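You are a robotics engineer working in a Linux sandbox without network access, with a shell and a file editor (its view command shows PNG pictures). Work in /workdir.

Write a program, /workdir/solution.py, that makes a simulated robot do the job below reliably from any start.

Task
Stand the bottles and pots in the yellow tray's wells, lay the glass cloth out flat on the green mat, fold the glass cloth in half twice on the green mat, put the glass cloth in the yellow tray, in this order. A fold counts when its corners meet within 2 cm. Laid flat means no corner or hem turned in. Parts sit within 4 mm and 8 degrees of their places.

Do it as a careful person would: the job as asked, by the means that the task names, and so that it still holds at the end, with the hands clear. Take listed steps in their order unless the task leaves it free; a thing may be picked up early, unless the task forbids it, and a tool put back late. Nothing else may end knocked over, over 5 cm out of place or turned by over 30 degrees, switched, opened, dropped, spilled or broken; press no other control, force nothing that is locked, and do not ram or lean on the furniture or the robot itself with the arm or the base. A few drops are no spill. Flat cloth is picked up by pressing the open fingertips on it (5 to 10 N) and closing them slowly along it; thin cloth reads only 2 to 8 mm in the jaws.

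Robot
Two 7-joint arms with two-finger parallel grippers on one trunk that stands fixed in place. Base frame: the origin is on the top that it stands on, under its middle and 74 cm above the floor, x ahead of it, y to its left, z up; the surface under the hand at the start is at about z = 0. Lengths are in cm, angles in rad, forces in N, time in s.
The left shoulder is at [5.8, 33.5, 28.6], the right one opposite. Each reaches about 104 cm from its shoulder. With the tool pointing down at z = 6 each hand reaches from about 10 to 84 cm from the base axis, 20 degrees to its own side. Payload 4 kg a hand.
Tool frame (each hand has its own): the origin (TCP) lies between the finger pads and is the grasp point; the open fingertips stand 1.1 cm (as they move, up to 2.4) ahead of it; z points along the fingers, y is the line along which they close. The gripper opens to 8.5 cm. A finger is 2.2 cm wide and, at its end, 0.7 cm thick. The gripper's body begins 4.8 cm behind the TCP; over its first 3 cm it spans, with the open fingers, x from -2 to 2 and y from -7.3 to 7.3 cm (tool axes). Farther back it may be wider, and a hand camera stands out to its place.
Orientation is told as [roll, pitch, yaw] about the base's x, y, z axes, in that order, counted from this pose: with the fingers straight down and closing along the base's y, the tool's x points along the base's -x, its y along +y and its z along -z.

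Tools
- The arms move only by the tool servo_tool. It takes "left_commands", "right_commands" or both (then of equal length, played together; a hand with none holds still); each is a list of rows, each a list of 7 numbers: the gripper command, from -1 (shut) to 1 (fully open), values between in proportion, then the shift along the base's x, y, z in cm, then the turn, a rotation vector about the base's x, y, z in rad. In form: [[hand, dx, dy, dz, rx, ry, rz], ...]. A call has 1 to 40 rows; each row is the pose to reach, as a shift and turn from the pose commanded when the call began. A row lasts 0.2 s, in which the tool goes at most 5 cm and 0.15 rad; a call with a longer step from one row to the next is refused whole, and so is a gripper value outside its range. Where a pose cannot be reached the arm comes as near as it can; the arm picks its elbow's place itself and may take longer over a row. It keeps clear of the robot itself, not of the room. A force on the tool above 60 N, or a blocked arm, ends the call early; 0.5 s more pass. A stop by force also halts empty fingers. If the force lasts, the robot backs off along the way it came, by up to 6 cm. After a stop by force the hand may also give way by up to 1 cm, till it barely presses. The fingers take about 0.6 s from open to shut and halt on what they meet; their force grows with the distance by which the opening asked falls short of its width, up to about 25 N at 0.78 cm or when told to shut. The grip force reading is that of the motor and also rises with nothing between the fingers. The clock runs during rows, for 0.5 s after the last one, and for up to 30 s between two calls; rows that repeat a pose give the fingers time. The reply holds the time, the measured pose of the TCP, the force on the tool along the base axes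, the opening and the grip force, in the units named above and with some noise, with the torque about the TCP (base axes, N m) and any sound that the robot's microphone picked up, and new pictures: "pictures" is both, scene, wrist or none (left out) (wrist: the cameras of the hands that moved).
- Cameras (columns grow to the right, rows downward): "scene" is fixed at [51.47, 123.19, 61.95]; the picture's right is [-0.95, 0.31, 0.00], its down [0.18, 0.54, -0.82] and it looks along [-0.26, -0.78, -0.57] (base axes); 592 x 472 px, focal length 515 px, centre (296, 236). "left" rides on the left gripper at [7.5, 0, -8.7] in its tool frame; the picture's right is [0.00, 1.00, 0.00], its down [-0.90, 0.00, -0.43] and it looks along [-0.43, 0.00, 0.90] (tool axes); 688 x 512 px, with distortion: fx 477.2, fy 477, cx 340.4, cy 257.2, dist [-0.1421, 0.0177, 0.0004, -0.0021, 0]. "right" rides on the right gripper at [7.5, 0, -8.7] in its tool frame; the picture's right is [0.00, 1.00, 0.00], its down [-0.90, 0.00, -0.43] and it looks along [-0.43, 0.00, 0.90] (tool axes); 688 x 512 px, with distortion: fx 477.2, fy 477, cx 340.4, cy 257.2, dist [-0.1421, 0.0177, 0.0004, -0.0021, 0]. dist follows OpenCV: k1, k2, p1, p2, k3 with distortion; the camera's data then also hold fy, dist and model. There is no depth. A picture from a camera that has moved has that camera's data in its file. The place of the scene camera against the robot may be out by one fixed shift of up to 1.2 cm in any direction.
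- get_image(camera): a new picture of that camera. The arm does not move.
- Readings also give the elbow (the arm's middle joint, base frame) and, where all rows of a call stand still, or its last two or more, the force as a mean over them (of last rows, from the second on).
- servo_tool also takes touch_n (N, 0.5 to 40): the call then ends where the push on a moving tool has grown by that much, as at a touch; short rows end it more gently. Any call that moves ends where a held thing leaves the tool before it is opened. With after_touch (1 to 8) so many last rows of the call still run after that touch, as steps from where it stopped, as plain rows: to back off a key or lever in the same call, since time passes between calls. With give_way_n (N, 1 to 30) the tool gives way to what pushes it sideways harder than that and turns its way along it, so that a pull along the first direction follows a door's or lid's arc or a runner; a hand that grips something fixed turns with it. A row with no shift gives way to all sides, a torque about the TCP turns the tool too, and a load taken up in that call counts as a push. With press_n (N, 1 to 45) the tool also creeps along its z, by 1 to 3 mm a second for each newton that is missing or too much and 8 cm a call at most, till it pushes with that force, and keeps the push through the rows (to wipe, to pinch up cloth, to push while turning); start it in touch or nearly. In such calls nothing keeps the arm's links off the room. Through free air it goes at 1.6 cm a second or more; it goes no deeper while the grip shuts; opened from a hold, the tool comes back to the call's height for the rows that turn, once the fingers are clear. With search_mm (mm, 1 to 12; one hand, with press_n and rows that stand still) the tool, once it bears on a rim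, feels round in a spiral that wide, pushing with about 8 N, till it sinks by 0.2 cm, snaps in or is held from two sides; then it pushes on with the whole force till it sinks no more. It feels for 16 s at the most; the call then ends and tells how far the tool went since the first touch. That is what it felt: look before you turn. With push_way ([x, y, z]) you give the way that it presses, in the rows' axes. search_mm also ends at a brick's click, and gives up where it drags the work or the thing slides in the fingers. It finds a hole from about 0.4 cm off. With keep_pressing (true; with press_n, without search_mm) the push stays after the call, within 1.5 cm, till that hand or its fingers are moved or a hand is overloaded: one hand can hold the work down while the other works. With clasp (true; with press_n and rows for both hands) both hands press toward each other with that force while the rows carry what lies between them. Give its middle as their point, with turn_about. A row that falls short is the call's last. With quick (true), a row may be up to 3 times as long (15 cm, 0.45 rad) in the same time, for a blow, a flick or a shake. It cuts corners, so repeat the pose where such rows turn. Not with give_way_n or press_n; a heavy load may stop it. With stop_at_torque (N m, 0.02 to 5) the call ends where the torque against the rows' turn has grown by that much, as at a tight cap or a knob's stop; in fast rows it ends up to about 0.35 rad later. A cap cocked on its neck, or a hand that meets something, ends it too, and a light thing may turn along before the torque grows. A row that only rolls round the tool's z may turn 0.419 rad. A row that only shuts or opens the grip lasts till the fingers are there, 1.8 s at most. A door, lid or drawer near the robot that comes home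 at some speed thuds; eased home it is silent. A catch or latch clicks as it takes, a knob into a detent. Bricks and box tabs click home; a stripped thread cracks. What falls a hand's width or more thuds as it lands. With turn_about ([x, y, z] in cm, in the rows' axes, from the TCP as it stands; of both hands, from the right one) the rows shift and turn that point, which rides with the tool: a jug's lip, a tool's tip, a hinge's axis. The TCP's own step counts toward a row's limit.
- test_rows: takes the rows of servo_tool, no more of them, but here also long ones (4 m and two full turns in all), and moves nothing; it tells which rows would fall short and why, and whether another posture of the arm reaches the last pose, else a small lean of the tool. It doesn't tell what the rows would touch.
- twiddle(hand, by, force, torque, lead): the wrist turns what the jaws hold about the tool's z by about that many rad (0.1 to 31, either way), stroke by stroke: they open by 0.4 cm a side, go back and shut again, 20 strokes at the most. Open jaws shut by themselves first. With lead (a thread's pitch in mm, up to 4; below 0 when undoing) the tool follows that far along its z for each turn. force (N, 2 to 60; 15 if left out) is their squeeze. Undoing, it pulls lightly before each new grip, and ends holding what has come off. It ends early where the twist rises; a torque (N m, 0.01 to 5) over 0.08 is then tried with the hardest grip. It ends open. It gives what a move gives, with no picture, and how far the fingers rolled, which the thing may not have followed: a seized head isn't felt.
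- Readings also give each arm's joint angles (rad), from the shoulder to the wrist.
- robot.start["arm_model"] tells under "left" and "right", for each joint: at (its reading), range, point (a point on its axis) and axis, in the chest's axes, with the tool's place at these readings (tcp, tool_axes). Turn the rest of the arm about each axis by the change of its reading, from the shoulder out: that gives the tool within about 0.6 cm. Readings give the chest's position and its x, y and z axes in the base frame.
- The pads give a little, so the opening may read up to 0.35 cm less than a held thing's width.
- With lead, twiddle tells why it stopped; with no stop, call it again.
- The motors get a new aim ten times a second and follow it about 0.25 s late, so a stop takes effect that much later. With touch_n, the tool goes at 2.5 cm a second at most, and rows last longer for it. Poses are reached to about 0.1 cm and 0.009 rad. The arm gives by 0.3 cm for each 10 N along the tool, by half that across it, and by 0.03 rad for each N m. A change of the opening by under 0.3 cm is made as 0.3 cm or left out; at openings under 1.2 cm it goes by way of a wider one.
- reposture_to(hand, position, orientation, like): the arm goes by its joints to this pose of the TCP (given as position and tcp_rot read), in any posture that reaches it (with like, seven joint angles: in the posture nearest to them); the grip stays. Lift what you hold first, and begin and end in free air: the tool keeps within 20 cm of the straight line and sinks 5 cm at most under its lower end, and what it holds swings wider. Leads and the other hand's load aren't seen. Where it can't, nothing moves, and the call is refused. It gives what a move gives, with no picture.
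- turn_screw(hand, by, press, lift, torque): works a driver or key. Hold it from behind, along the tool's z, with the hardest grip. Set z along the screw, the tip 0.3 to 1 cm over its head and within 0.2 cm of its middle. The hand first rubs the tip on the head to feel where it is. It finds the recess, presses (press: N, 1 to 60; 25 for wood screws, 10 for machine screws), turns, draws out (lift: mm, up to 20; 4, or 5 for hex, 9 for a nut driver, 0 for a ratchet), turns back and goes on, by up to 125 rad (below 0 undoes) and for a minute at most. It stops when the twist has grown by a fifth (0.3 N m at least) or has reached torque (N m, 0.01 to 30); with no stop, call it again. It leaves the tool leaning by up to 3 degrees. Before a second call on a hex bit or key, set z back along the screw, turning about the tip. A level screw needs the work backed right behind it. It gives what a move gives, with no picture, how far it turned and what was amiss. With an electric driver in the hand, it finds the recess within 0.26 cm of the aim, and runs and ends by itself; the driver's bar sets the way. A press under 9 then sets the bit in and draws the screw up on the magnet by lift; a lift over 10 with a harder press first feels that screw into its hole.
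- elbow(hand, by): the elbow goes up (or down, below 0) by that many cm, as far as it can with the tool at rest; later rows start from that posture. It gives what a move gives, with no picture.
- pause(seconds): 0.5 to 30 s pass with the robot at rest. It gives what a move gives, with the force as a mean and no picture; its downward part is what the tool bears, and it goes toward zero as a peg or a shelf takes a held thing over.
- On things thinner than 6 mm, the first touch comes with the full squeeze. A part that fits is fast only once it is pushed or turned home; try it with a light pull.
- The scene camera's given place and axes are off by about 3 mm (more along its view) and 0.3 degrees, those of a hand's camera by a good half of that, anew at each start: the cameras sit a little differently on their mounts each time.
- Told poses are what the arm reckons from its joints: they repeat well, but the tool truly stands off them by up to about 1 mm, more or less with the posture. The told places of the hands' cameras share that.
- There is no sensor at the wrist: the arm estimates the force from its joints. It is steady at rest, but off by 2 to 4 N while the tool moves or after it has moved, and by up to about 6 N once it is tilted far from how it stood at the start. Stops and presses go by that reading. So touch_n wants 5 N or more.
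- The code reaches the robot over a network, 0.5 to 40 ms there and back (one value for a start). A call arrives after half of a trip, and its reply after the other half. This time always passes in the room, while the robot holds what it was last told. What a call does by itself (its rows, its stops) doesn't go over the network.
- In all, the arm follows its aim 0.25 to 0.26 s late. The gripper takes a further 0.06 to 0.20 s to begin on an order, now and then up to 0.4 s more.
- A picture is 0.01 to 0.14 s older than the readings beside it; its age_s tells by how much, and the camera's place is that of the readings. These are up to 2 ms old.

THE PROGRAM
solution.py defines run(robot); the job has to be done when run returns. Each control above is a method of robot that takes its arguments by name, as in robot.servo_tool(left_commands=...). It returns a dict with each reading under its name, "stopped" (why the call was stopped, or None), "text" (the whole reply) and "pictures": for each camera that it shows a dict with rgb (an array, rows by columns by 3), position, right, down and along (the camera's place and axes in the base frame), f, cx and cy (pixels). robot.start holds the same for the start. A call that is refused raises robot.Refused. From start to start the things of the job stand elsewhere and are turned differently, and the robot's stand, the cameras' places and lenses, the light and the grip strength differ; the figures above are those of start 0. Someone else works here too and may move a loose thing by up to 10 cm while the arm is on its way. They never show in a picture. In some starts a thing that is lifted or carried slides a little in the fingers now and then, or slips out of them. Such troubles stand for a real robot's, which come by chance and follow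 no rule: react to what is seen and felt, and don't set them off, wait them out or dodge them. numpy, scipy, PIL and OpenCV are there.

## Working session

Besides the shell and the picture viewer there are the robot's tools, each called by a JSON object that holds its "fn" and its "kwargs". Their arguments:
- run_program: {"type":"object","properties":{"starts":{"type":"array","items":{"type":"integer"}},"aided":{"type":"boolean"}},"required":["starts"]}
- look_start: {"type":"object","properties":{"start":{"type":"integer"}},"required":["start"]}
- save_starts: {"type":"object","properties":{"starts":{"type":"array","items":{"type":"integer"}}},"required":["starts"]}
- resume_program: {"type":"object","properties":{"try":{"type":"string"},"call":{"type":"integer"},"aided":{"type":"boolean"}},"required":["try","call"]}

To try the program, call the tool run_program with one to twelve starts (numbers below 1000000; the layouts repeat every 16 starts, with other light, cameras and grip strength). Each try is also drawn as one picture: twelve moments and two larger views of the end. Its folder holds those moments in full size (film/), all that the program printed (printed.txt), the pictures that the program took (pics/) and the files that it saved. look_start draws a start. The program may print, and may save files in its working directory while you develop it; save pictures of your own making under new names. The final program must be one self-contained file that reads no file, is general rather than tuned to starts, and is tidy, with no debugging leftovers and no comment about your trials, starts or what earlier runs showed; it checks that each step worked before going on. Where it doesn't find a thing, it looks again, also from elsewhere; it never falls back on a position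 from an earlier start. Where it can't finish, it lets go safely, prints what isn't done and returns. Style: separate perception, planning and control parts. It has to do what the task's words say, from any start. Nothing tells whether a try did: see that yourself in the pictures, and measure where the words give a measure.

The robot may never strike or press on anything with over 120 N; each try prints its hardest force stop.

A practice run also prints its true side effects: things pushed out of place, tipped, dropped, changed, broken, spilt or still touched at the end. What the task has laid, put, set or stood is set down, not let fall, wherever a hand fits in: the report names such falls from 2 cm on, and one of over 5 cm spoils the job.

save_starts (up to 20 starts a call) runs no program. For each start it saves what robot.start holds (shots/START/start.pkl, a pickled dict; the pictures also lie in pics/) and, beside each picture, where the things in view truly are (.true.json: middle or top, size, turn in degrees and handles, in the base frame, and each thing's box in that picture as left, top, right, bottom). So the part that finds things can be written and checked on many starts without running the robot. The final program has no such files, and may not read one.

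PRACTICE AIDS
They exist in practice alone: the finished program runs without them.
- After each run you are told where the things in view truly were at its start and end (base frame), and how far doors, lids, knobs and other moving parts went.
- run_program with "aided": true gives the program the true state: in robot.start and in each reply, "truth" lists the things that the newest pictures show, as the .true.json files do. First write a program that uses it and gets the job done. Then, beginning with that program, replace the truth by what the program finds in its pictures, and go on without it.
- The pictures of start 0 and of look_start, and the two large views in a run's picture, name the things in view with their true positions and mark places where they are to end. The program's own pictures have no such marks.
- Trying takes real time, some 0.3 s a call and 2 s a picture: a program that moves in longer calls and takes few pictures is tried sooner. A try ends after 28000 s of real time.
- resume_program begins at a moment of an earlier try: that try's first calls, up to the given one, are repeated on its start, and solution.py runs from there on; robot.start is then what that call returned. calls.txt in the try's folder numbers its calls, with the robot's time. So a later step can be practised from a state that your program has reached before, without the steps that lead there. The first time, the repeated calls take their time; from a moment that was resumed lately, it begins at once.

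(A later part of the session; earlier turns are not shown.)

```bash
cd /workdir; cat src/50_cloth_planning*
```

```text
# ======================================================================================
# Planning: the cloth
# ======================================================================================

RELEASE_OPENING = 2.4
OVER_EDGE = True
SMOOTHING = 2.0   # how far the open fingers stroke outward over a pinched edge
IRONING = 8.0     # how far the fingers open when they stroke over a corner
OVERHANG = 2.7    # how far the cloth stands over the bench's edge to be taken by its faces
JAW_GAP = 7.0     # the opening with which the fingers go round it there
AJAR = 1.6        # and the one with which they draw back from it
LEANS = (0.0, -0.25, 0.25, -0.45, 0.45, -0.6, 0.6)

# A place on the cloth's outline, and the direction into the cloth there.
Edge = namedtuple('Edge', 'xy inward is_tip')
# A pinch: the middle of the open jaws, the direction along which they close, their opening, and how
# far the hand goes that way meanwhile. The edge is the one that the pinch is measured from, if any.
Grip = namedtuple('Grip', 'xy closing opening slide edge')
# The way of a frame that rides with the held cloth, as rows of x, y, z and turn. The frame heads to
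# the side on which the cloth lies when it is let go.
Course = namedtuple('Course', 'source steps')
# One hand's part in a move: its pinch, how it holds for it, and the poses that follow.
Part = namedtuple('Part', 'grip hold poses')


def edge_grips(edge, opening=4.4, margin=1.1, slews=(0.0, 0.35, -0.35, 0.75, -0.75)):
    """Pinches that gather the edge against an inner finger that stays where it is, the best first.
    The outer finger starts that margin inside the edge."""
    closings = [direction(heading(edge.inward) + slew) for slew in slews]
    return [Grip(edge.xy + margin * edge.inward + opening / 2 * closing, closing, opening, opening / 2, edge) for closing in closings]


def root_of(grip):
    return grip.xy + grip.slide * grip.closing


def pose_over(spot, axes, opening, floor):
    """The tool's pose with its fingertips at the spot, or so much higher that they clear the floor."""
    overhang = FINGER_HALF_WIDTH * abs(axes[2, 0]) + (opening / 2 + FINGER_END) * abs(axes[2, 1])
    return at(spot, max(spot[2], floor + overhang)) - fingertip_reach(opening) * axes[:, 2], axes


def pinching_pose(room, grip, hold):
    return pose_over(at(grip.xy), hand_axes(hold.yaw, hold.lean), grip.opening, room.surface(grip.xy))


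def can_press(room, hand, grip, hold, spare=0.2):
    pose = pinching_pose(room, grip, hold)
    approach = between(at_safe_height(backed(pose, 8)), backed(pose, 8), 6.0) + [backed(pose, 4), pose]
    return room.arms[hand].posture(raised(pose, -0.7)) is not None and room.can_follow(hand, approach) \
        and min(room.hand_clearance(backed(pose, by), grip.opening) for by in (0, 8)) > spare


def pinch_holds(room, hand, grips):
    """The workable pinches, each with its cost and the most upright hold for it."""
    for rank, grip in enumerate(grips):
        for yaw in heading(grip.closing) + np.array([1, -1]) * np.pi / 2:
            if abs(wrist_twist(room.arms[hand], grip.xy, yaw)) < 2.85:
                lean = next((lean for lean in LEANS if can_press(room, hand, grip, Hold(yaw, lean))), None)
                if lean is not None:
                    yield 2 * abs(lean) + 0.3 * rank, grip, Hold(yaw, lean)


def make_course(source, keys):
    keys = np.array(keys, float)
    legs = [np.linspace(a, b, 2 + int(max(norm(b[:3] - a[:3]) / 4, abs(b[3] - a[3]) / 0.2)))[1:] for a, b in zip(keys, keys[1:])]
    return Course(source, np.vstack([keys[:1]] + legs))


def fingertip_track(course, grip):
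    """Where the shut fingertips go (x, y, z) for the pinched cloth to follow a course."""
    held = course.source.to_local(root_of(grip))
    return np.array([at(Frame(step[:2], course.source.yaw + step[3]).to_base(held), step[2]) for step in course.steps])


def suited_tilt(arm, spot):
    """The tilt of the fingers, as a level vector, with which an arm best reaches a spot."""
    reach = spot[:2] - arm.base
    return unit(reach) * np.clip((np.hypot(norm(reach), spot[2] + 4) - 42) / 55, -0.6, 0.6)


def final_tilts(room, hand, grip, hold, course):
    """The tilts that a hand may end with, and their costs. An edge is let go with both fingertips on
    the bench; a crease best from fingers that point at the cloth, so that it lies down flat."""
    end, turned = fingertip_track(course, grip)[-1], course.steps[-1, 3]
    if grip.edge is None:
        body = direction(course.source.yaw + turned)
        tilts = [(0.5 - parting + 0.5 * abs(aside), parting * body + aside * left_of(body))
                 for parting in (0.5, 0.25, 0.0) for aside in (0.0, 0.3, -0.3)]
        return sorted(tilts, key=lambda tilt: tilt[0])
    closing = direction(heading(grip.closing) + turned)
    smoothed = grip._replace(xy=end[:2] - (grip.slide + SMOOTHING * (end[2] < 1)) * closing)
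    lean = next((lean for lean in LEANS if can_press(room, hand, smoothed, Hold(hold.yaw + turned, lean), -0.2)), None)
    return [] if lean is None else [(abs(lean), -lean * direction(hold.yaw + turned))]


def carrying_poses(arm, grip, hold, course, final_tilt):
    """Poses along a course. The hand turns with the cloth, and tilts the way that suits its reach."""
    gone = np.r_[0, np.cumsum(norm(np.diff(course.steps[:, :3], axis=0)))]
    poses = []
    for spot, turned, way in zip(fingertip_track(course, grip), course.steps[:, 3], gone):
        tilt = -hold.lean * direction(hold.yaw + turned)
        tilt += (suited_tilt(arm, spot) - tilt) * min(1.0, way / 15)
        tilt += (final_tilt - tilt) * max(0.0, 1 - (gone[-1] - way) / 13)
        axes = turn(at(-left_of(tilt)), norm(tilt)) @ hand_axes(hold.yaw + turned)
        poses.append(pose_over(spot, axes, 0.0 if grip.edge else RELEASE_OPENING, course.steps[-1, 2]))
    return poses[1:]


def hand_ways(room, hand, grips, course):
    """A hand's first few workable parts along a course, each with its cost and its postures."""
    arm, found = room.arms[hand], []
    for cost, grip, hold in pinch_holds(room, hand, grips):
        start = arm.posture(pinching_pose(room, grip, hold))
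        for extra, tilt in final_tilts(room, hand, grip, hold, course) if start is not None else ():
            poses = carrying_poses(arm, grip, hold, course, tilt)
            postures = room.postures_along(hand, poses + [backed(poses[-1], 5)], start)
            if postures and all(room.hand_clearance(pose, RELEASE_OPENING) > 0.2 for pose in poses[::-2]):
                found.append((cost + extra, Part(grip, hold, poses), [start] + postures))
                break
        if len(found) == 4:
            break
    return found


def plan_parts(room, grips, course):
    """The cheapest parts for the hands that keep the arms apart: {hand: part} or None."""
    ways = []
    for hand in grips:
        ways.append(hand_ways(room, hand, grips[hand], course))
        if not ways[-1]:
            return None
    for choice in sorted(product(*ways), key=lambda choice: sum(way[0] for way in choice)):
        if len(choice) == 1 or all(room.arms_apart(dict(zip(grips, postures)), 4.0) > 0.5
                                   for postures in list(zip(*(way[2] for way in choice)))[::2]):
            return {hand: way[1] for hand, way in zip(grips, choice)}
    return None


# A way to take the cloth up: the possible pinches for one hand or two, a frame that heads from
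# there into the cloth, and the length that will hang from the fingers.
Pickup = namedtuple('Pickup', 'name grips source drop')


def trailed_descent(room, goal, drop):
    """The hanging hem touches down gently and trails, so that it cannot tuck under. As with all
    descents, each step is the way still to go and the height."""
    return [(drop + 9, drop + 3), (drop + 8, drop + 1.5), (drop, drop - 1.5), (drop - 4, drop - 4.5), (3, 3.5)]


def descent_over_bench_edge(room, goal, drop):
    """The cloth is let down in front of the bench and drawn in over its edge, which strokes it flat."""
    edge, low = room.bench_edge - goal.origin[0], max(5.5, drop - 12)
    return [(edge + 4, drop + 4), (edge + 4, low), (edge - 2, low - 0.5), (4, 4)]


def lay_course(room, pickup, goal, descent):
    """Lifts the cloth till it hangs free, and draws it down so that the pickup's frame ends at the goal."""
    source, drop = pickup.source, pickup.drop
    swing, ahead, steps = wrap(goal.yaw - source.yaw), direction(goal.yaw), descent(room, goal, drop)
    peeled, hung, high = source.origin + 0.3 * drop * unit(room.cloth.centre - source.origin), goal.origin + steps[0][0] * ahead, steps[0][1]
    lift = [(*peeled, 0.7 * drop, 0.1 * swing), (*(0.7 * peeled + 0.3 * hung), high, 0.3 * swing)]
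    if pickup.name == 'crease':
        lift, landing = [(*source.origin, high, 0)], [(0, MAT_TOP + 0.6)]
    else:
        landing = [(0, 2.4), (SMOOTHING - 0.5, MAT_TOP + 0.4)]
    return make_course(source, [(*source.origin, 0, 0), (*source.origin, 3, 0)] + lift
                       + [(*(goal.origin + way * ahead), z, swing) for way, z in steps + landing])


def plan_lay(room, pickup, goals, descent):
    """The easiest way to lay the cloth at one of the goals: ({hand: part}, goal) or None."""
    options = []
    for hands, (rank, goal) in product((HANDS, HANDS[::-1]), enumerate(goals)):
        course = lay_course(room, pickup, goal, descent)
        tracks = {hand: fingertip_track(course, grips[0]) for hand, grips in zip(hands, pickup.grips)}
        reach = np.array([norm(track[:, :2] - room.arms[hand].base) for hand, track in tracks.items()])
        crossed = len(tracks) == 2 and (tracks['left'] - tracks['right'])[:, 1].min() < -8
        if reach.max() < 83 and np.all(reach > 12 + 0.3 * course.steps[:, 2]) and not crossed:
            options.append((abs(course.steps[-1, 3]) + np.abs(reach - 45).max() / 15 + 0.3 * rank, hands, course, goal))
    for _, hands, course, goal in sorted(options, key=lambda option: option[0])[:6]:
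        parts = plan_parts(room, dict(zip(hands, pickup.grips)), course)
        if parts:
            return parts, goal
    return None


# --- Spreading -------------------------------------------------------------------------

def flat_places(room):
    """Places for the middle of the cloth's back hem on the mat, clear of the left arm's column."""
    base, play = room.arms['left'].base, (MAT_SIDE - CLOTH_SIDE) / 2 - 0.5
    x = np.clip(room.mat.origin[0] + MAT_SIDE / 2 - CLOTH_SIDE - 0.5, base[0] + 5.5, base[0] + 8.5)
    y = np.clip((base[1] + room.mat.origin[1]) / 2 + 1, room.mat.origin[1] - play, room.mat.origin[1] + play)
    return [Frame(np.array([x + ahead, y + aside]), 0.0) for ahead, aside in ((0, 0), (0, -1.5), (0, 1.5), (1.5, 0), (1.5, -2), (1.5, 2))]


def work_places(room, length, width):
    """Where a cloth of that size can be drawn out on the free bench, within reach of both hands."""
    x, y = room.bench_edge - 17, room.mat.origin[1]
    places = [Frame(np.array([x, y + aside]), np.pi / 2) for aside in (-46, -38)] \
        + [Frame(np.array([x, y + aside + length]), -np.pi / 2) for aside in (-40, -32)]
    if length < CLOTH_SIDE + 4:
        y += max(width, CLOTH_SIDE) / 2 - 47
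        places = [Frame(np.array([max(x + 12 - length, 12), y]), 0.0), Frame(np.array([x + 15, y]), np.pi)] + places
    return places


def tip_edge(tip):
    return Edge(tip.xy, tip.inward, True)


def hem_pickups(cloth):
    """Two places on one straight hem that begins at a corner, the widest pair first."""
    found = []
    for tip in cloth.corners:
        for along, length in tip.hems:
            inward = left_of(along) * np.sign(left_of(along) @ tip.inward)
            far = [other for other in cloth.tips if abs(norm(other.xy - tip.xy) - CLOTH_SIDE + 0.5) < 2.0
                   and unit(other.xy - tip.xy) @ along > 0.97 and abs(other.angle - np.pi / 2) < 0.45]
            if far and length > 8:
                second, worth = tip_edge(far[0]), CLOTH_SIDE + 3 * far[0].square + 0.05 * length
            elif length > 13:
                worth = min(length, CLOTH_SIDE) - 2
                second = Edge(cloth.nearest(tip.xy + worth * along), unit(inward - 0.6 * along), False)
            else:
                continue
            along = unit(second.xy - tip.xy)
            source = Frame(tip.xy + CLOTH_SIDE / 2 * along, heading(left_of(along) * np.sign(left_of(along) @ inward)))
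            drop = np.hypot(CLOTH_SIDE, CLOTH_SIDE - min(worth, CLOTH_SIDE)) - 2.5
            grips = edge_grips(tip_edge(tip)), edge_grips(second)
            found.append((worth, Pickup('hem' if worth > 22 else 'part of a hem', grips, source, drop)))
    return [pickup for _, pickup in sorted(found, key=lambda item: -item[0])]


def far_pickups(cloth):
    """The two ends of a cloth that is drawn out long, one of them taken a little to the side so
    that the corners which hang between them do not come to cover each other."""
    found = []
    for near, far in product(cloth.tips, repeat=2):
        if norm(far.xy - near.xy) > 0.85 * CLOTH_SIDE:
            for along, length in far.hems:
                inward = left_of(along) * np.sign(left_of(along) @ far.inward)
                second = Edge(cloth.nearest(far.xy + np.clip(length - 1.5, 3, 7) * along), inward, False)
                across = left_of(unit(second.xy - near.xy))
                source = Frame((near.xy + second.xy) / 2, heading(across * np.sign(across @ inward)))
                worth = norm(far.xy - near.xy) + 3 * near.square + min(length, 9)
                found.append((worth, Pickup('ends', (edge_grips(tip_edge(near)), edge_grips(second)), source, 0.85 * CLOTH_SIDE)))
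    return [pickup for _, pickup in sorted(found, key=lambda item: -item[0])]


def tip_pickups(cloth):
    """Single tips, the likeliest corners first."""
    tips = sorted(cloth.tips, key=lambda tip: abs(tip.angle - 1.5) - 2 * tip.square - 0.1 * norm(tip.xy - cloth.centre))
    return [Pickup('tip', (edge_grips(tip_edge(tip)),), Frame(tip.xy, heading(tip.inward)), np.sqrt(2) * CLOTH_SIDE - 4)
            for tip in tips]


def plan_spreading(room, pickups):
    """A lay from the first pickup that allows one; a whole hem goes on the mat if it can."""
    options = [(pickup, flat_places(room), descent_over_bench_edge if OVER_EDGE else trailed_descent) for pickup in pickups if pickup.name == pickups[0].name == 'hem']
    options += [(pickup, work_places(room, pickup.drop, norm(pickup.grips[0][0].xy - pickup.grips[-1][0].xy)), trailed_descent)
                for pickup in pickups]
    return next(filter(None, (plan_lay(room, *option) for option in options)), None)


def plan_ironing(room, cloth, corner):
    """A stroke from inside out over a bunched corner, with the inner finger holding the cloth down."""
    inward = unit(cloth.centre - corner)
    edge = Edge(cloth.nearest(corner), inward, False)
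    grips = [Grip(corner + 6.0 * inward, direction(heading(inward) + slew), 1.3, 0.0, edge) for slew in (0.0, 0.3, -0.3)]
    options = [(*option, hand) for hand in HANDS for option in pinch_holds(room, hand, grips)]
    for _, grip, hold, hand in sorted(options, key=lambda option: option[0]):
        if can_press(room, hand, grip._replace(xy=grip.xy - (IRONING - grip.opening) / 2 * grip.closing, opening=IRONING), hold):
            return {hand: Part(grip, hold, [])}
    return None


# --- Folding and stowing -----------------------------------------------------------------

def crease_pickup(middle, across, opening, offsets):
    """Pinches on the line that halves the cloth. Lifted there, its halves hang side by side."""
    grips = [[Grip(middle + offset * left_of(across), across, opening, 0.0, None)] for offset in offsets]
    return Pickup('crease', grips, Frame(middle, heading(across)), (CLOTH_SIDE - opening) / 2)


def plan_first_fold(room, shape):
    """Both hands lift the line across the cloth's middle, and draw it in from the bench's front."""
    pickup = crease_pickup(shape.frame.origin, shape.frame.axes[0], 4.0, np.array([-1, 1]) * (CLOTH_SIDE / 2 - 2.2))
    x, y = room.mat.origin[0] + MAT_SIDE / 2 - pickup.drop - 1.8, flat_places(room)[0].origin[1]
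    goals = [Frame(np.array([x, y + aside]), 0.0) for aside in (0, 2, 4) if y + aside < room.mat.origin[1] + 4.5]
    return plan_lay(room, pickup, goals, descent_over_bench_edge)


def edge_place(room, shape):
    """The place at which a folded cloth stands with one end over the bench's edge."""
    return np.array([room.bench_edge + OVERHANG - shape.size.max() / 2, 0.6 * room.arms['left'].base[1] + 0.4 * room.mat.origin[1] - 2])


def lies_over_edge(room, shape):
    return np.abs(shape.corners[1:3, 0] - room.bench_edge - OVERHANG).max() < 0.55 \
        and shape.size[0] > shape.size[1] - 3 and abs(shape.frame.origin[1] - edge_place(room, shape)[1]) < 2


def slide_course(room, shape, goal, turned):
    """The cloth's way along the bench, on which no corner goes farther over the edge than it has to."""
    start, steps = shape.frame, []
    limits = np.array([shape.corners[:, 0].max(), room.bench_edge + OVERHANG + 0.5])
    for share in np.linspace(0, 1, 3 + min(32, int(max(norm(goal - start.origin), abs(turned) / 0.06)))):
        frame = Frame(start.origin + share * (goal - start.origin), start.yaw + share * turned)
        beyond = frame.to_base(shape.size * SQUARE)[:, 0].max() - max(limits @ (1 - share, share), limits[1])
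        steps.append((frame.origin[0] - max(0.0, beyond), frame.origin[1], MAT_TOP, share * turned))
    return Course(start, np.array(steps))


def plan_slide(room, shape, goal):
    """Open fingertips that press on the cloth slide it to the goal, and turn it to lie lengthwise."""
    crosswise = shape.size[1] > shape.size[0] + 3
    turns = sorted(-shape.frame.yaw + np.array([1, -1] if crosswise else [0]) * np.pi / 2, key=abs)
    closings = shape.frame.yaw + (np.pi / 2 if crosswise or shape.size[0] < 20 else 0) + np.array([0, 0.8, -0.8, 1.57])
    for lean, hand, turned, closing, side in product(LEANS, HANDS, turns, closings, (1, -1)):
        grip, hold = Grip(shape.frame.origin, direction(closing), 7.0, 0.0, None), Hold(closing + side * np.pi / 2, lean)
        if abs(wrist_twist(room.arms[hand], grip.xy, hold.yaw + turned / 2)) < 2.8 - abs(turned) / 2 and can_press(room, hand, grip, hold):
            poses = [pose_over(step[:3], hand_axes(hold.yaw + step[3], lean), grip.opening, MAT_TOP)
                     for step in slide_course(room, shape, goal, turned).steps]
            tested = [raised(pose, -0.7) for pose in poses[::3]] + [backed(poses[-1], 5)]
            if room.can_follow(hand, tested) and all(room.hand_clearance(pose, grip.opening) > 0.2 for pose in tested):
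                return {hand: Part(grip, hold, poses)}
    return None


# A hand's way with cloth that it takes by its faces, one finger under the part that stands over
# the bench's edge: the poses with open jaws before, with shut jaws, and with the jaws ajar after,
# and the posture from which the arm can go through them all.
Reach = namedtuple('Reach', 'approach carry retreat posture', defaults=[None])


def pose_under(spot, axes, opening):
    """The tool's pose with the tip of its lower finger at the spot."""
    return spot - fingertip_reach(opening) * axes[:, 2] + opening / 2 * np.sign(axes[2, 1]) * axes[:, 1], axes


def first_workable(room, hand, reaches):
    for reach in reaches:
        backward = through(reach.approach + reach.carry + reach.retreat)[::-1]
        postures = room.postures_along(hand, backward, room.arms[hand].posture(backward[0]))
        if postures and all(room.hand_clearance(pose, AJAR) > 0 for pose in reach.carry + reach.retreat):
            return reach._replace(posture=postures[-1])
    return None


def page_turn(room, shape, side, slope, camera):
    """A hand takes the strip's front corner on that side, and turns it over onto the back corner."""
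    frame, (length, width) = shape.frame, shape.size
    outward, aside = side * frame.axes[1], side * (width / 2 - 2.8)
    half = (room.bench_edge + 1.7 - frame.to_base((0, aside))[0]) / frame.axes[0, 0]

    def place(share):
        angle = np.pi * share
        axes = reaching_axes(heading(-outward) - side * (0.05 + 0.15 * np.cos(angle)), slope, camera) @ turn(UP, side * angle)
        # The turned half spreads a little as it settles, so it is let go just short of its place.
        local = half * np.cos(angle) + 0.7 * share, aside + 0.35 * side * share ** 4
        return at(frame.to_base(local), 0.35 * length * abs(np.sin(angle)) ** (1 + share / 2) + 0.5 + 0.8 * share), axes

    (start, first), (end, last) = place(0), place(1)
    under = pose_under(start + at(1.3 * outward, -4.0), first, JAW_GAP)
    approach = [at_safe_height(shifted(under, 5 * outward)), shifted(under, 5 * outward), under, pose_under(start, first, JAW_GAP)]
    carry = [pose_under(*place(share), 0.0) for share in np.linspace(0, 1, 15)]
    retreat = [pose_under(end + at(way * outward, z), last, AJAR) for way, z in ((0, 0.1), (1, 0.3), (4.5, 0.5), (7, 6))]
    return Reach(approach, carry, retreat)


def plan_second_fold(room, shape):
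    """Both hands take the strip's end from its two sides, and turn it over like a page."""
    reaches = {hand: first_workable(room, hand, (page_turn(room, shape, side, *way) for way in product((0.6, 0.7, 0.8), (-1, 1))))
               for hand, side in zip(HANDS, (1, -1))}
    return reaches if all(reaches.values()) else None


def drag_to_tray(room, shape, camera, slope):
    """The hand takes the packet's front edge, turns the packet toward the tray and draws it in over the
    rim. It keeps low all the way, for the layers of a hanging packet would slip."""
    centre, yaw = shape.frame.origin, shape.frame.yaw
    held = (room.bench_edge + 0.8 - centre[0]) / np.cos(yaw)
    recess = room.tray.to_base(RECESS_AT)
    way = room.tray.axes[1] * np.sign(room.tray.axes[1] @ (recess - centre))
    rim, end = recess - (RECESS_SIDE / 2 + 0.5) * way, recess + (held + 0.3) * way
    swing = heading(rim - 11 * way - centre)
    keys = [(centre + held * direction(yaw), 0.6, yaw, 0.8)] \
        + [(centre + held * direction(angle), 2.5, angle, 0.9) for angle in np.linspace(yaw, swing, 7)] \
        + [(rim - 11 * way, 2.8, (swing + heading(way)) / 2, 1.0), (rim - 4 * way, 5.0, heading(way), 1.1),
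           (rim + 4 * way, 5.2, heading(way), slope - 0.1), (end - 3 * way, 3.7, heading(way), slope), (end, 1.3, heading(way), slope)]
    carry = [pose_under(at(xy, z), reaching_axes(angle + np.pi, steep, camera), 0.0) for xy, z, angle, steep in keys]
    under = pose_under(at(keys[0][0], -3.0), carry[0][1], JAW_GAP)
    outside = shifted(under, 4.5 * direction(yaw))
    approach = [(at(under[0], SAFE_HEIGHT), reaching_axes(yaw + np.pi, 1.3, camera)), raised(outside, 5), outside, under,
                raised(under, 3.6)]
    return Reach(approach, carry, [raised(shifted(carry[-1], on * way), z) for on, z in ((0, 0.4), (1.3, 2.0), (2, 7))])


def plan_stow(room, shape):
    reach = first_workable(room, 'left', (drag_to_tray(room, shape, camera, slope) for slope, camera in product((1.2, 1.3, 1.4, 1.5), (1, -1))))
    return reach and {'left': reach}
```

```bash
cd /workdir; cat src/80_job_cloth* src/90_run*
```

```text
# ======================================================================================
# The job: the cloth
# ======================================================================================

class Folder:
    """Spreads, folds and stows the cloth."""

    def __init__(self, scout):
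        self.scout, self.rig, self.room = scout, scout.rig, scout.room
        self.expected = None
        self.folds = 0        # how many folds the cloth should have by now
        self.best_area, self.stale = 0.0, 0
        self.ironed = []      # the corners that were stroked since the cloth was last laid

    def look_at_cloth(self):
        """The cloth's outline from a view centred on it."""
        room, guess = self.room, self.expected
        self.scout.park('right')
        if guess is None:
            guess = room.cloth.centre if room.cloth else room.mat.to_base((5, -35))
        for spot in [guess] + self.scout.search_spots(guess):
            for _ in range(3):
                view = self.scout.overview(np.minimum(spot - [6, 0], [room.bench_edge - 22, np.inf]), 58, 0.28)
                cloth = find_cloth(view, room.cloth_ground, spot)
                if cloth is None:
                    break
                room.cloth, self.expected = cloth, None
                if (cloth.sure | (cloth.points[:, 0] > room.bench_edge - 1.2)).mean() > 0.98 or norm(cloth.centre - spot) < 3:
                    return cloth
                spot = cloth.centre
        raise Trouble('the cloth is not to be seen')

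    def look_closely(self, hand, grip):
        """How far the hand's own camera shows the pinch's place from where it was planned."""
        cloth = find_cloth(self.rig.look(hand), self.room.cloth_ground, grip.xy, 12.0)
        if cloth is not None and grip.edge is None and cloth.distance(grip.xy) < 0 and cloth.lies_like(self.room.cloth):
            return np.zeros(2)
        xy = cloth and grip.edge and cloth.locate(grip.edge, 2.2)
        if xy is None:
            raise Trouble('the cloth is no longer where it lay')
        return xy - grip.edge.xy

    def reach_for(self, parts):
        """Brings the open fingertips to just over the cloth; gives each hand's shift from its plan."""
        rig = self.rig
        if 'left' not in parts:
            self.scout.park('left')
        down = {hand: pinching_pose(self.room, part.grip, part.hold) for hand, part in parts.items()}
        for hand in sorted(parts):
            rig.travel(hand, at_safe_height(backed(down[hand], 8)), None)
        rig.move({hand: [backed(pose, 8)] for hand, pose in down.items()}, opening=max(part.grip.opening for part in parts.values()))
        shifts = {hand: self.look_closely(hand, part.grip) for hand, part in parts.items()}
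        rig.move({hand: [raised(shifted(pose, shifts[hand]), 3.5)] for hand, pose in down.items()})
        rig.try_move({hand: [raised(shifted(pose, shifts[hand]), 0.5)] for hand, pose in down.items()}, speed=5, touch_n=8)
        return shifts

    def stroke(self, steps, closings, force):
        """Presses the fingertips down and takes them through steps of (opening, shift along the closing)."""
        rig = self.rig
        rig.send({hand: [(backed(shifted(rig.aim[hand], way * closing), min(0, fingertip_reach(opening) - fingertip_reach(steps[0][0]))), opening)
                         for opening, way in steps] for hand, closing in closings.items()}, press_n=force, push_way=[0, 0, -1])

    def pinch(self, parts):
        """Closes the pressed fingertips slowly along the cloth, so that a ridge rises between them.
        Tells whether each hand has it."""
        grip = next(iter(parts.values())).grip
        shares = np.r_[0, 0, np.linspace(0, 1, 1 + int(grip.opening / 0.45)), 1, 1, 1]
        self.stroke([((1 - s) * grip.opening, s * grip.slide) for s in shares], {hand: part.grip.closing for hand, part in parts.items()}, 8)
        return min(map(self.rig.opening, parts)) > 0.08

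    def unpinch(self, parts):
        """Opens the pressed fingertips, which draws the ridge flat again, and strokes an edge outward."""
        grip = next(iter(parts.values())).grip
        closings = {hand: self.rig.aim[hand][1][:2, 1] * np.sign(left_of(direction(part.hold.yaw)) @ part.grip.closing)
                    for hand, part in parts.items()}
        steps = [(s * grip.opening, -s * grip.slide) for s in np.r_[0, 0, np.linspace(0, 1, 1 + int(grip.opening / 0.65))]]
        self.stroke(steps + [(grip.opening, -grip.slide - s * SMOOTHING * (grip.slide > 0 and self.folds == 0)) for s in (0.25, 0.5, 0.75, 1, 1)], closings, 5)

    def iron(self, parts):
        """Strokes one fingertip out over a corner while the other holds the cloth."""
        self.reach_for(parts)
        (hand, part), = parts.items()
        openings = np.linspace(part.grip.opening, IRONING, 11)[[0, 0, *range(11), 10, 10]]
        self.stroke([(opening, (part.grip.opening - opening) / 2) for opening in openings], {hand: part.grip.closing}, 6)
        self.let_go([hand])

    def slide(self, parts):
        """Presses the open fingertips on the cloth, and slides it along the bench under them."""
        if parts is None:
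            raise Trouble('the hands find no way to slide the cloth')
        self.reach_for(parts)
        (hand, part), = parts.items()
        height, poses = self.rig.aim[hand][0][2], part.poses[:1] * 3 + part.poses + part.poses[-1:]
        self.expected = part.poses[-1][0][:2]
        self.rig.send({hand: [((at(position, height), axes), part.grip.opening) for position, axes in poses]}, press_n=8, push_way=[0, 0, -1])
        self.let_go([hand])

    def carry_from_edge(self, reaches):
        """Takes the cloth by its faces where it stands over the bench's edge, carries it and lets it go."""
        if reaches is None:
            raise Trouble('the hands find no way with the cloth')
        rig = self.rig
        for hand in sorted(reaches):
            rig.travel(hand, reaches[hand].approach[0], JAW_GAP, reaches[hand].posture)
        if rig.try_move({hand: reach.approach[1:] for hand, reach in reaches.items()}, speed=8, touch_n=20):
            rig.ease({hand: reach.carry[0] for hand, reach in reaches.items()}, 0.0)
        if not all(0.08 < rig.opening(hand) < 1.2 for hand in reaches):
            rig.ease({hand: reach.approach[-1] for hand, reach in reaches.items() if rig.asked[hand] < 1} or rig.aim, JAW_GAP)
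            rig.move({hand: reach.approach[-2::-1] for hand, reach in reaches.items()}, speed=8)
            raise Trouble('the cloth is not in the fingers')
        self.expected = np.mean([reach.carry[-1][0][:2] for reach in reaches.values()], axis=0)
        try:
            self.follow({hand: reach.carry[1:] for hand, reach in reaches.items()}, 9)
        except Trouble:
            self.let_go(list(reaches))
            raise
        rig.ease({hand: reach.retreat[0] for hand, reach in reaches.items()}, AJAR)
        rig.try_move({hand: reach.retreat[1:] for hand, reach in reaches.items()}, speed=5)

    def follow(self, paths, speed):
        """Moves the hands along their paths, and on to the end if the cloth slips from one of them."""
        rig = self.rig
        for _ in range(3):
            if rig.try_move(paths, speed):
                return
            done = np.argmin(sum(norm(np.array([pose[0] for pose in poses]) - rig.aim[hand][0]) for hand, poses in paths.items()))
            paths = {hand: poses[min(done + 1, len(poses) - 1):] for hand, poses in paths.items()}
        raise Trouble('the hands were held up with the cloth')

    def let_go(self, hands):
        rig = self.rig
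        if any(rig.asked[hand] < RELEASE_OPENING for hand in hands):
            rig.fingers(hands, [1.2, RELEASE_OPENING, RELEASE_OPENING])
        rig.try_move({hand: [backed(rig.aim[hand], 5)] for hand in hands}, speed=8)

    def perform(self, plan, speed):
        """Pinches the cloth, takes it along the planned way and lets it go."""
        if plan is None:
            raise Trouble('the hands find no way with the cloth')
        parts, goal = plan
        shifts = self.reach_for(parts)
        try:
            if not self.pinch(parts):
                self.unpinch(parts)
                raise Trouble('the cloth is not in the fingers')
            pressed = {hand: self.rig.aim[hand] for hand in parts}
            self.rig.try_move({hand: [raised(pose, 2)] for hand, pose in pressed.items()}, speed=5)
            if min(map(self.rig.opening, parts)) < 0.08 or self.rig.state['stopped']:
                self.rig.try_move({hand: [raised(pose, 0.4)] for hand, pose in pressed.items()}, speed=5, touch_n=8)
                self.unpinch(parts)
                raise Trouble('the cloth slid out of the fingers')
            self.expected = goal.to_base((CLOTH_SIDE / 3, 0))
            self.follow({hand: [shifted(pose, shifts[hand]) for pose in part.poses] for hand, part in parts.items()}, speed)
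            if all(part.grip.edge for part in parts.values()):
                self.unpinch(parts)
        finally:
            self.let_go(list(parts))

    def spread(self, cloth):
        self.stale = 0 if cloth.area > min(self.best_area + 20, 0.92 * CLOTH_SIDE ** 2) else self.stale + 1
        self.ironed = []
        self.best_area = max(self.best_area, cloth.area)
        pickups = hem_pickups(cloth)[:8] + far_pickups(cloth)[:3] + tip_pickups(cloth)
        if self.stale > 2:
            self.best_area, self.stale, pickups = 0.0, 0, tip_pickups(cloth)
        elif self.stale > 1:
            pickups = pickups[1:] + pickups[:1]
        self.perform(plan_spreading(self.room, pickups), 14)

    def folds_seen(self, shape):
        """How many good folds a shape shows, of those that were made: 0 for the flat cloth, or None."""
        for folds in range(self.folds + 1):
            excess = np.sort(shape.size) - FOLDED_SIZES[folds]
            if excess.min() > -1.0 and excess.max() < 0.9 and shape.misfit < 1.3 + 1.2 * (folds == 0) and shape.blunt.max() < 1.6 + 2.0 * (folds == 0):
                return folds
        return None

    def lies_on_mat(self, shape):
        mat = self.room.mat
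        unavoidable = max(0.0, mat.to_local(flat_places(self.room)[0].origin)[0] + CLOTH_SIDE - MAT_SIDE / 2)
        return box_distance(mat.to_local(shape.corners), MAT_SIDE / 2).max() < unavoidable + 2.0

    def lies_in_tray(self, shape):
        return box_distance(self.room.tray.to_local(shape.corners) - RECESS_AT, RECESS_SIDE / 2).max() < 0.3

    def advance(self):
        """Looks at the cloth and does the next thing that it needs. Tells whether it lies in the tray."""
        room, cloth = self.room, self.look_at_cloth()
        shape = cloth.as_rectangle(room.bench_edge)
        folds = self.folds_seen(shape)
        self.folds = folds or 0
        if folds == 2 and self.lies_in_tray(shape):
            return True
        if folds and not lies_over_edge(room, shape):
            self.slide(plan_slide(room, shape, edge_place(room, shape)))
        elif folds == 2:
            self.scout.find_the_tray()
            self.carry_from_edge(plan_stow(room, shape))
        elif folds == 1:
            self.folds = 2
            self.carry_from_edge(plan_second_fold(room, shape))
        elif folds == 0 and self.lies_on_mat(shape):
            bunched = [corner for corner, blunt in zip(shape.corners, shape.blunt)
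                       if blunt > 0.75 and sum(norm(corner - done) < 5 for done in self.ironed) < 1 + (blunt > 1.1)]
            parts = next(filter(None, (plan_ironing(room, cloth, corner) for corner in bunched)), None)
            if parts:
                self.ironed.append(next(iter(parts.values())).grip.edge.xy)
                self.iron(parts)
            elif shape.blunt.max() < 1.2 and shape.misfit < 1.2:
                self.folds = 1
                self.perform(plan_first_fold(room, shape), 9)
            else:
                self.spread(cloth)
        else:
            self.spread(cloth)
        return False


# ======================================================================================
# The job as a whole
# ======================================================================================

def persist(step, recover, tries):
    """Repeats a step till it tells that it is done."""
    for _ in range(tries):
        try:
            if step():
                return True
        except Trouble as trouble:
            print(f'{trouble}; looking again')
            try:
                recover()
            except Trouble as trouble:
                print(trouble)
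    return False


def run(robot):
    scout = Scout(Rig(robot))
    packer, folder = Packer(scout), Folder(scout)
    stages = [('finding the mat and the tray', scout.look_round, 4),
              ('standing the bottles and pots in their wells', packer.advance, 24),
              ('spreading, folding and stowing the cloth', folder.advance, 40)]
    for done, (_, step, tries) in enumerate(stages):
        if not persist(step, packer.recover, tries):
            print('not done:', '; '.join(stage[0] for stage in stages[done:]))
            return
    print('done')
```

```bash
cd /workdir; cat src/60_control* src/70_job_cont*
```

```text
# ======================================================================================
# Control
# ======================================================================================

ROW_TIME = 0.2


def grip_command(opening):
    return float(np.clip(2 * opening / OPEN - 1, -1, 1))


class Rig:
    """The robot: moves in absolute poses, and pictures with the robot's own parts masked."""

    def __init__(self, robot):
        self.robot, self.state = robot, robot.start
        self.arms = {hand: Arm(robot.start, hand) for hand in HANDS}
        self.room = Room(self.arms)
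        self.aim = {hand: self.pose(hand) for hand in HANDS}
        self.asked = {hand: 0.0 if self.opening(hand) < 1 else self.opening(hand) for hand in HANDS}
        self.mount_error = {hand: np.zeros(6) for hand in HANDS}
        self.mat_colour = dict.fromkeys(HANDS, USUAL_MAT_COLOUR)

    def pose(self, hand):
        axes = Rotation.from_euler('xyz', self.state[hand + '_tcp_rot']).as_matrix() @ FINGERS_DOWN
        return np.array(self.state[hand + '_position'], float), axes

    def joints(self, hand):
        return np.array(self.state[hand + '_joint angles'], float)

    def opening(self, hand):
        return float(self.state[hand + '_opening'])

    def look(self, hand, target=None):
        """A picture in which the robot is masked, but for the parts that lie beyond the target."""
        view = View(self.robot.get_image(camera=hand)['pictures'][hand], self.mount_error[hand])
        view.hide(placed(finger_balls(self.opening(hand)) + [0, 0, 0, 0.2], self.pose(hand)))
        for name, arm in self.arms.items():
            view.hide(arm.column_balls(), np.inf if target is None else norm(target - view.eye))
            view.hide(arm.link_balls(self.joints(name)) if name == hand else arm.balls(self.joints(name), self.opening(name)))
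        green = view.green_colour()
        if green is not None:
            self.mat_colour[hand] = green
        view.balance(self.mat_colour[hand])
        return view

    def send(self, rows, **options):
        """One call: rows is {hand: [(pose, opening), ...]}. Tells whether it ran to its end."""
        commands = {hand + '_commands': [[grip_command(opening), *map(float, pose[0] - self.aim[hand][0]),
                                          *map(float, turn_between(self.aim[hand][1], pose[1]))]
                                         for pose, opening in steps] for hand, steps in rows.items()}
        try:
            self.state = self.robot.servo_tool(**commands, **options)
        except self.robot.Refused as why:
            raise Trouble(f'a move was refused ({why})')
        arrived = not self.state['stopped']
        for hand, steps in rows.items():
            goal, self.asked[hand] = steps[-1]
            position, axes = self.pose(hand)
            miss = norm(position - goal[0])
            if 'press_n' not in options and (miss > 0.8 or norm(turn_between(axes, goal[1])) > 0.06):
                arrived = False
            self.aim[hand] = goal if arrived and miss < 0.15 else (position, axes)
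        return arrived

    def play(self, rows, **options):
        """Any number of rows, in as many calls as they need."""
        while len(next(iter(rows.values()))):
            count = min(40, *[sum(np.cumprod([norm(turn_between(self.aim[hand][1], pose[1])) < 2.6 for pose, _ in steps]))
                              for hand, steps in rows.items()])
            if not self.send({hand: steps[:count] for hand, steps in rows.items()}, **options):
                return False
            rows = {hand: steps[count:] for hand, steps in rows.items()}
        return True

    def try_move(self, paths, speed=20.0, opening=None, **options):
        """Moves each hand through its poses, all hands in step. Tells whether they arrived."""
        rows, now = {hand: [] for hand in paths}, dict(self.aim)
        for goals in zip(*paths.values()):
            legs = {hand: (now[hand], goal) for hand, goal in zip(paths, goals)}
            count = max(len(between(*leg, speed * ROW_TIME, 0.13)) for leg in legs.values())
            for hand, (start, goal) in legs.items():
                rows[hand] += [(blend(start, goal, share), self.asked[hand] if opening is None else opening)
                               for share in np.arange(1, count + 1) / count]
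                now[hand] = goal
        return self.play(rows, **options)

    def move(self, paths, speed=20.0, opening=None, **options):
        if not self.try_move(paths, speed, opening, **options):
            raise Trouble(f'a hand did not get there ({self.state["stopped"] or "out of reach"})')

    def shift(self, hands, by, speed=20.0, opening=None):
        self.move({hand: [(self.aim[hand][0] + by, self.aim[hand][1])] for hand in hands}, speed, opening)

    def fingers(self, hands, openings, **options):
        """Takes the fingers through the openings, one to a row, with the hands at rest."""
        return self.send({hand: [(self.aim[hand], opening) for opening in openings] for hand in hands}, **options)

    def ease(self, goals, opening):
        """Takes the hands to their nearby goals and the fingers to the opening, in step."""
        shares = np.r_[np.linspace(0, 1, 9)[1:], 1, 1]
        return self.send({hand: [(blend(self.aim[hand], goal, s), (1 - s) * self.asked[hand] + s * opening) for s in shares]
                          for hand, goal in goals.items()})

    def rise(self, hand, opening=None):
        if self.aim[hand][0][2] < SAFE_HEIGHT - 1:
            self.try_move({hand: [at_safe_height(self.aim[hand])]}, opening=opening)

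    def roll(self, hand, by):
        position, axes = self.aim[hand]
        steps = np.linspace(0, by, 2 + int(abs(by) / 0.38))[1:]
        self.play({hand: [((position, axes @ turn(UP, step)), self.asked[hand]) for step in steps]})

    def swing_is_clear(self, hand, start, end):
        other = HANDS[hand == HANDS[0]]
        return self.room.swing_is_clear(hand, start, end, self.arms[other].balls(self.joints(other), self.opening(other)))

    def way_is_clear(self, hand, pose):
        joints = self.arms[hand].posture(at_safe_height(pose))
        return joints is not None and self.swing_is_clear(hand, self.joints(hand), joints)

    def reposture(self, hand, joints):
        """One leg of a swing; by plain rows where the robot finds no way of its own."""
        arm, now = self.arms[hand], self.joints(hand)
        position, axes = arm.forward(joints)[0]
        angles = Rotation.from_matrix(axes @ FINGERS_DOWN).as_euler('xyz')
        try:
            self.state = self.robot.reposture_to(hand=hand, position=position.tolist(), orientation=angles.tolist(), like=joints.tolist())
            self.aim[hand] = self.pose(hand)
        except self.robot.Refused:
            if self.swing_is_clear(hand, now, joints):
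                self.try_move({hand: [arm.forward(step)[0] for step in np.linspace(now, joints, 9)[1:]]})
        if norm(self.aim[hand][0] - position) > 1:
            raise Trouble(f'the {hand} arm found no way')

    def swing(self, hand, joints):
        """Goes straight to a posture, in legs that keep the tool near a straight line."""
        arm, now = self.arms[hand], self.joints(hand)
        rolled = np.r_[now[:6], joints[6]]
        if abs(joints[6] - now[6]) > 1 and self.swing_is_clear(hand, now, rolled) and self.swing_is_clear(hand, rolled, joints):
            self.roll(hand, (joints[6] - now[6]) * np.sign(arm.pivots[6] @ arm.tool[1][:, 2]))
        for step in np.linspace(self.joints(hand), joints, 2 + int(np.abs(joints - now)[:6].max() / 1.2))[1:]:
            self.reposture(hand, step)

    def travel(self, hand, pose, opening=OPEN, joints=None):
        """Takes a hand up, over by its joints, and down to the pose. With no opening it keeps its grip."""
        high = at_safe_height(pose)
        joints = self.arms[hand].posture(high) if joints is None else joints
        if joints is None:
            raise Trouble(f'the {hand} arm cannot reach {np.round(pose[0])}')
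        self.rise(hand)
        if not self.swing_is_clear(hand, self.joints(hand), joints):
            for end in (self.joints(hand), joints):
                self.swing(hand, np.r_[0.6 * end[0], 0.25, 0, 1.4, 0, 1.2, end[6]])
        self.swing(hand, joints)
        if pose[0][2] < high[0][2] or (opening is not None and abs(self.opening(hand) - opening) > 0.3):
            self.move({hand: [pose]}, opening=opening)


# ======================================================================================
# The job: looking round
# ======================================================================================

class Scout:
    """Finds the things on the bench with the left hand's camera, and keeps the room up to date."""

    def __init__(self, rig):
        self.rig, self.room = rig, rig.room
        self.packed = set()

    def overview(self, xy, height=52.0, slant=0.4, opening=OPEN):
        """A picture of the bench round xy."""
        arm = self.rig.arms['left']
        poses = [camera_over(np.asarray(xy, float), height - lower, np.pi + aside, slant + steeper)
                 for lower in (0, 6, 12) for steeper in (0, -0.15, 0.15, -0.3) for aside in (0, 0.5, -0.5)]
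        for pose in poses:
            joints = arm.posture(pose)
            if joints is not None and self.room.clearance(arm.balls(joints, OPEN)) > 4:
                self.rig.travel('left', pose, opening)
                return self.rig.look('left')
        raise Trouble(f'no view of {np.round(xy)}')

    def park(self, hand):
        """Takes a hand out to its own side; the other one goes first if it bars the way."""
        rig, other = self.rig, HANDS[hand == HANDS[0]]
        poses = {name: (at(rig.arms[name].base + out, 30), hand_axes(np.pi)) for name, out in zip(HANDS, ([34, 22], [32, -12]))}
        if norm(rig.aim[hand][0] - poses[hand][0]) > 1:
            rig.rise(hand)
            rig.rise(other)
            if not rig.way_is_clear(hand, poses[hand]) and rig.way_is_clear(other, poses[other]):
                rig.travel(other, poses[other])
            rig.travel(hand, poses[hand])

    def find_the_mat(self):
        base = self.rig.arms['left'].base
        for offset in ((20, 5), (20, 25), (20, -15), (30, 5)):
            view = self.overview(base + offset, 58, 0.3)
            self.room.mat = find_mat(view)
            if self.room.mat is not None:
                self.room.bench_edge = find_bench_edge(view, self.room.mat)
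                self.room.board_votes += board_votes(view, self.room.mat)
                return
        raise Trouble('the green mat is not to be seen')

    def search_spots(self, first):
        """Places to look at: the one nearest to the likely place, then all along the bench."""
        spots = [(-5, 32), (-10, -34), (-2, 0), (-13, 38), (-14, -26), (5, 42), (3, -45), (-20, -42), (-20, 28)]
        return sorted(self.room.mat.to_base(spots), key=lambda spot: norm(spot - first))

    def survey(self, xy, opening=OPEN):
        """Takes over what an overview shows; gives the names of the things found."""
        view, room, found = self.overview(xy, opening=opening), self.room, set()
        room.board_votes += board_votes(view, room.mat)
        room.cloth = find_cloth(view, room.cloth_ground, xy) or room.cloth
        tray = find_tray(view)
        if tray is not None:
            room.tray = tray
            found.add('tray')
        for kind in CONTAINERS:
            xy = None if kind in self.packed else find_standing(view, kind, room.on_bench, room.cloth)
            if xy is not None:
                room.standing[kind] = at(xy, room.surface(xy))
                found.add(kind.name)
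            elif kind in self.packed:
                room.standing[kind] = room.well_foot(kind)
        return found

    def find_the_tray(self, opening=OPEN):
        guess = self.room.tray.origin if self.room.tray else self.room.mat.to_base((-5, 32))
        if not any('tray' in self.survey(spot, opening) for spot in self.search_spots(guess)):
            raise Trouble('the yellow tray is not to be seen')

    def check_wells(self):
        """Looks down into the tray, and takes over which containers stand in their wells."""
        self.find_the_tray()
        tray = self.room.tray
        view = self.overview(tray.to_base((CONTAINERS[0].well_at[0], 0)), 36, 0.2)
        caps = {kind: find_cap(view, kind, self.room.well_foot(kind)[:2], TRAY_FLOOR) for kind in CONTAINERS}
        self.packed = {kind for kind, xy in caps.items() if xy is not None and norm(xy - self.room.well_foot(kind)[:2]) < 0.7}

    def find_container(self, kind):
        guess = self.room.standing.pop(kind, at(self.room.mat.to_base((-10, -34))))[:2]
        if not any(kind.name in self.survey(spot) for spot in self.search_spots(guess)):
            raise Trouble(f'the {kind.name} is not to be seen')

    def bare_spots(self, near, opening=OPEN):
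        spots = find_bare_spots(self.overview(near, opening=opening), near, self.room.on_bench)
        return [at(spot, self.room.surface(spot)) for spot in spots]

    def look_round(self):
        self.park('right')
        self.find_the_mat()
        self.calibrate()
        return True

    def calibrate(self):
        """Finds how the left camera sits on its mount, from three views of the wells."""
        self.find_the_tray()
        tray = self.room.tray
        middle = tray.to_base((CONTAINERS[0].well_at[0], 0))
        views = [self.overview(middle - [3, 0], 58, 0.28)]
        for yaw in (tray.yaw + np.pi, tray.yaw):
            self.rig.travel('left', (at(middle + 2.5 * direction(yaw), 13.0), hand_axes(yaw)))
            views.append(self.rig.look('left'))
        result = mount_error_from(views, tray)
        if result is None:
            raise Trouble('the wells did not show clearly')
        self.rig.mount_error['left'] = self.rig.mount_error['left'] + result[0]
        self.room.tray = result[1]


# ======================================================================================
# The job: bottles and pots
# ======================================================================================

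class Packer:
    """Stands the containers in their wells."""

    def __init__(self, scout):
        self.scout, self.rig, self.room = scout, scout.rig, scout.room
        self.attempts = dict.fromkeys(CONTAINERS, 0)
        self.tray_in_doubt = False
        self.taken = None   # the hand, the container and the hold, from the grip until it is let go

    def holds(self, hand, kind):
        return abs(self.rig.opening(hand) - kind.grip_width + 0.15) < 0.5

    def check_hold(self, hand, kind):
        if not self.holds(hand, kind):
            raise Trouble(f'the {kind.name} is not in the hand')

    def take(self, hand, kind, hold, opening):
        rig, foot = self.rig, self.room.standing[kind]
        rig.travel(hand, backed(holding_pose(kind, foot, hold), 11.0), opening)
        for back in (kind.height - kind.grip_height + 2.6 + kind.radius * abs(np.sin(hold.lean)), 0.0):
            xy = find_cap(rig.look(hand, foot + kind.height * UP), kind, foot[:2], foot[2])
            if xy is None:
                raise Trouble(f'the {kind.name} is no longer where it stood')
            foot = self.room.standing[kind] = at(xy, foot[2])
            pose = backed(holding_pose(kind, foot, hold), back)
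            rig.move({hand: [backed(pose, (pose[0] - rig.aim[hand][0]) @ pose[1][:, 2])]})
            rig.move({hand: [pose]}, speed=10, **({} if back else {'touch_n': 10}))
        rig.fingers([hand], [kind.grip_width + 0.6, kind.grip_width - 1.2, kind.grip_width - 1.2])
        self.taken = hand, kind, hold
        self.check_hold(hand, kind)

    def carry(self, hand, kind, take, end, put):
        way = plan_carry(self.room, hand, kind, self.room.standing[kind], take, end, put)
        if way is None:
            self.rig.travel(hand, holding_pose(kind, end, put), None)
        else:
            self.rig.move({hand: way[:1]}, speed=10)
            self.rig.move({hand: way[1:]}, speed=15)
        self.check_hold(hand, kind)

    def let_go(self, hand, kind, foot):
        self.rig.fingers([hand], [kind.grip_width + 1.2] * 2)
        self.room.standing[kind], self.taken = foot, None
        self.rig.move({hand: [backed(self.rig.aim[hand], kind.height - kind.grip_height + 6)]}, speed=12)

    def set_down(self, hand, kind, foot, put):
        self.rig.try_move({hand: [raised(holding_pose(kind, foot, put), -0.1)]}, speed=4, touch_n=5)
        self.let_go(hand, kind, foot)

    def lookout(self, kind, put):
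        """Where to hold a container so that the camera sees its well beside it."""
        return at(self.room.well_foot(kind)[:2] + direction(put.yaw) * (kind.radius + 1.0), TRAY_TOP + 2.5)

    def insert(self, kind, put):
        """Looks at the well and lowers the held container into it; feels for it if it meets the rim."""
        rig, self.tray_in_doubt = self.rig, True
        expected = self.room.well_foot(kind)[:2]
        xy = find_well(rig.look('left'), kind, expected)
        if xy is None:
            raise Trouble(f'the well of the {kind.name} is no longer where it was')
        well, depth = at(xy, TRAY_FLOOR), TRAY_TOP - TRAY_FLOOR
        seated = holding_pose(kind, well, put)
        rig.move({'left': [(at(seated[0], rig.aim['left'][0][2]), seated[1]), raised(seated, depth + 1.5)]}, speed=10)
        rig.try_move({'left': [raised(seated, -0.1)]}, speed=2.5, touch_n=6)
        on_rim = rig.pose('left')[0][2] > seated[0][2] + 0.6 * depth
        if on_rim:
            rig.fingers(['left'], [rig.asked['left']] * 3, press_n=8, search_mm=4, push_way=[0, 0, -1])
        self.check_hold('left', kind)
        if rig.pose('left')[0][2] > seated[0][2] + 0.6 * depth:
            raise Trouble(f'the {kind.name} did not find its well')
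        self.let_go('left', kind, well)
        self.tray_in_doubt = on_rim or norm(xy - expected) > 0.4

    def put_aside(self, hand, kind, hold):
        """Stands a held container on a bare spot, or else on what is right under it."""
        rig = self.rig
        try:
            rig.rise(hand)
            for spot in self.scout.bare_spots(self.room.mat.to_base((10, 8 if hand == 'left' else -25)), None)[:12]:
                put = plan_put(self.room, hand, kind, spot, hold.lean)
                if put is not None:
                    rig.travel(hand, raised(holding_pose(kind, spot, put[1]), 3), None)
                    return self.set_down(hand, kind, spot, put[1])
        except Trouble as trouble:
            print(trouble)
        position, axes = rig.aim[hand]
        rig.try_move({hand: [(at(position, kind.grip_height), axes)]}, speed=4, touch_n=5)
        self.let_go(hand, kind, at(position))

    def recover(self):
        """Leaves both hands empty and lifted."""
        taken, self.taken = self.taken, None
        if taken and self.holds(*taken[:2]):
            self.put_aside(*taken)
        elif taken:
            self.rig.fingers(taken[:1], [taken[1].grip_width + 1.2] * 2)
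        for hand in HANDS:
            if self.rig.aim[hand][0][2] < 12:
                self.rig.try_move({hand: [backed(self.rig.aim[hand], 6)]}, speed=10)
            self.rig.rise(hand)

    def bring_out(self, kind):
        """Moves a container out of a tight place, with whichever hand gets at it."""
        foot = self.room.standing[kind]
        spots = self.scout.bare_spots(self.room.mat.to_base((5, -18 if foot[1] < self.room.mat.origin[1] else 12)))
        spots = [spot for spot in spots if 24 < norm(spot[:2] - self.rig.arms['left'].base) < 60]
        for hand in HANDS[::-1]:
            for spot in [spot for spot in spots if norm(spot[:2] - self.rig.arms[hand].base) < 68][:2]:
                plan = plan_holds(self.room, hand, kind, foot, spot)
                if plan is not None:
                    take, put, opening = plan
                    if hand == 'right':
                        self.scout.park('left')
                    self.take(hand, kind, take, opening)
                    self.carry(hand, kind, take, spot + 2 * UP, put)
                    self.set_down(hand, kind, spot, put)
                    return self.scout.park('right')
        raise Trouble(f'no room to take the {kind.name}')

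    def advance(self):
        """Works on the next container that is not in its well. Tells whether all are seen to be in."""
        if len(self.scout.packed) == len(CONTAINERS):
            self.scout.check_wells()
            return len(self.scout.packed) == len(CONTAINERS)
        kind = min((kind for kind in CONTAINERS if kind not in self.scout.packed), key=self.attempts.get)
        self.attempts[kind] += 1
        self.pack(kind)
        return False

    def pack(self, kind):
        """Stands a container in its well, or first brings it out of a place where that cannot be done."""
        room = self.room
        if self.tray_in_doubt:
            self.scout.find_the_tray()
        self.scout.find_container(kind)
        plan = plan_holds(room, 'left', kind, room.standing[kind], room.well_foot(kind))
        if plan is None:
            return self.bring_out(kind)
        take, put, opening = plan
        self.take('left', kind, take, opening)
        self.carry('left', kind, take, self.lookout(kind, put), put)
        del room.standing[kind]
        self.insert(kind, put)
        self.scout.packed.add(kind)
```

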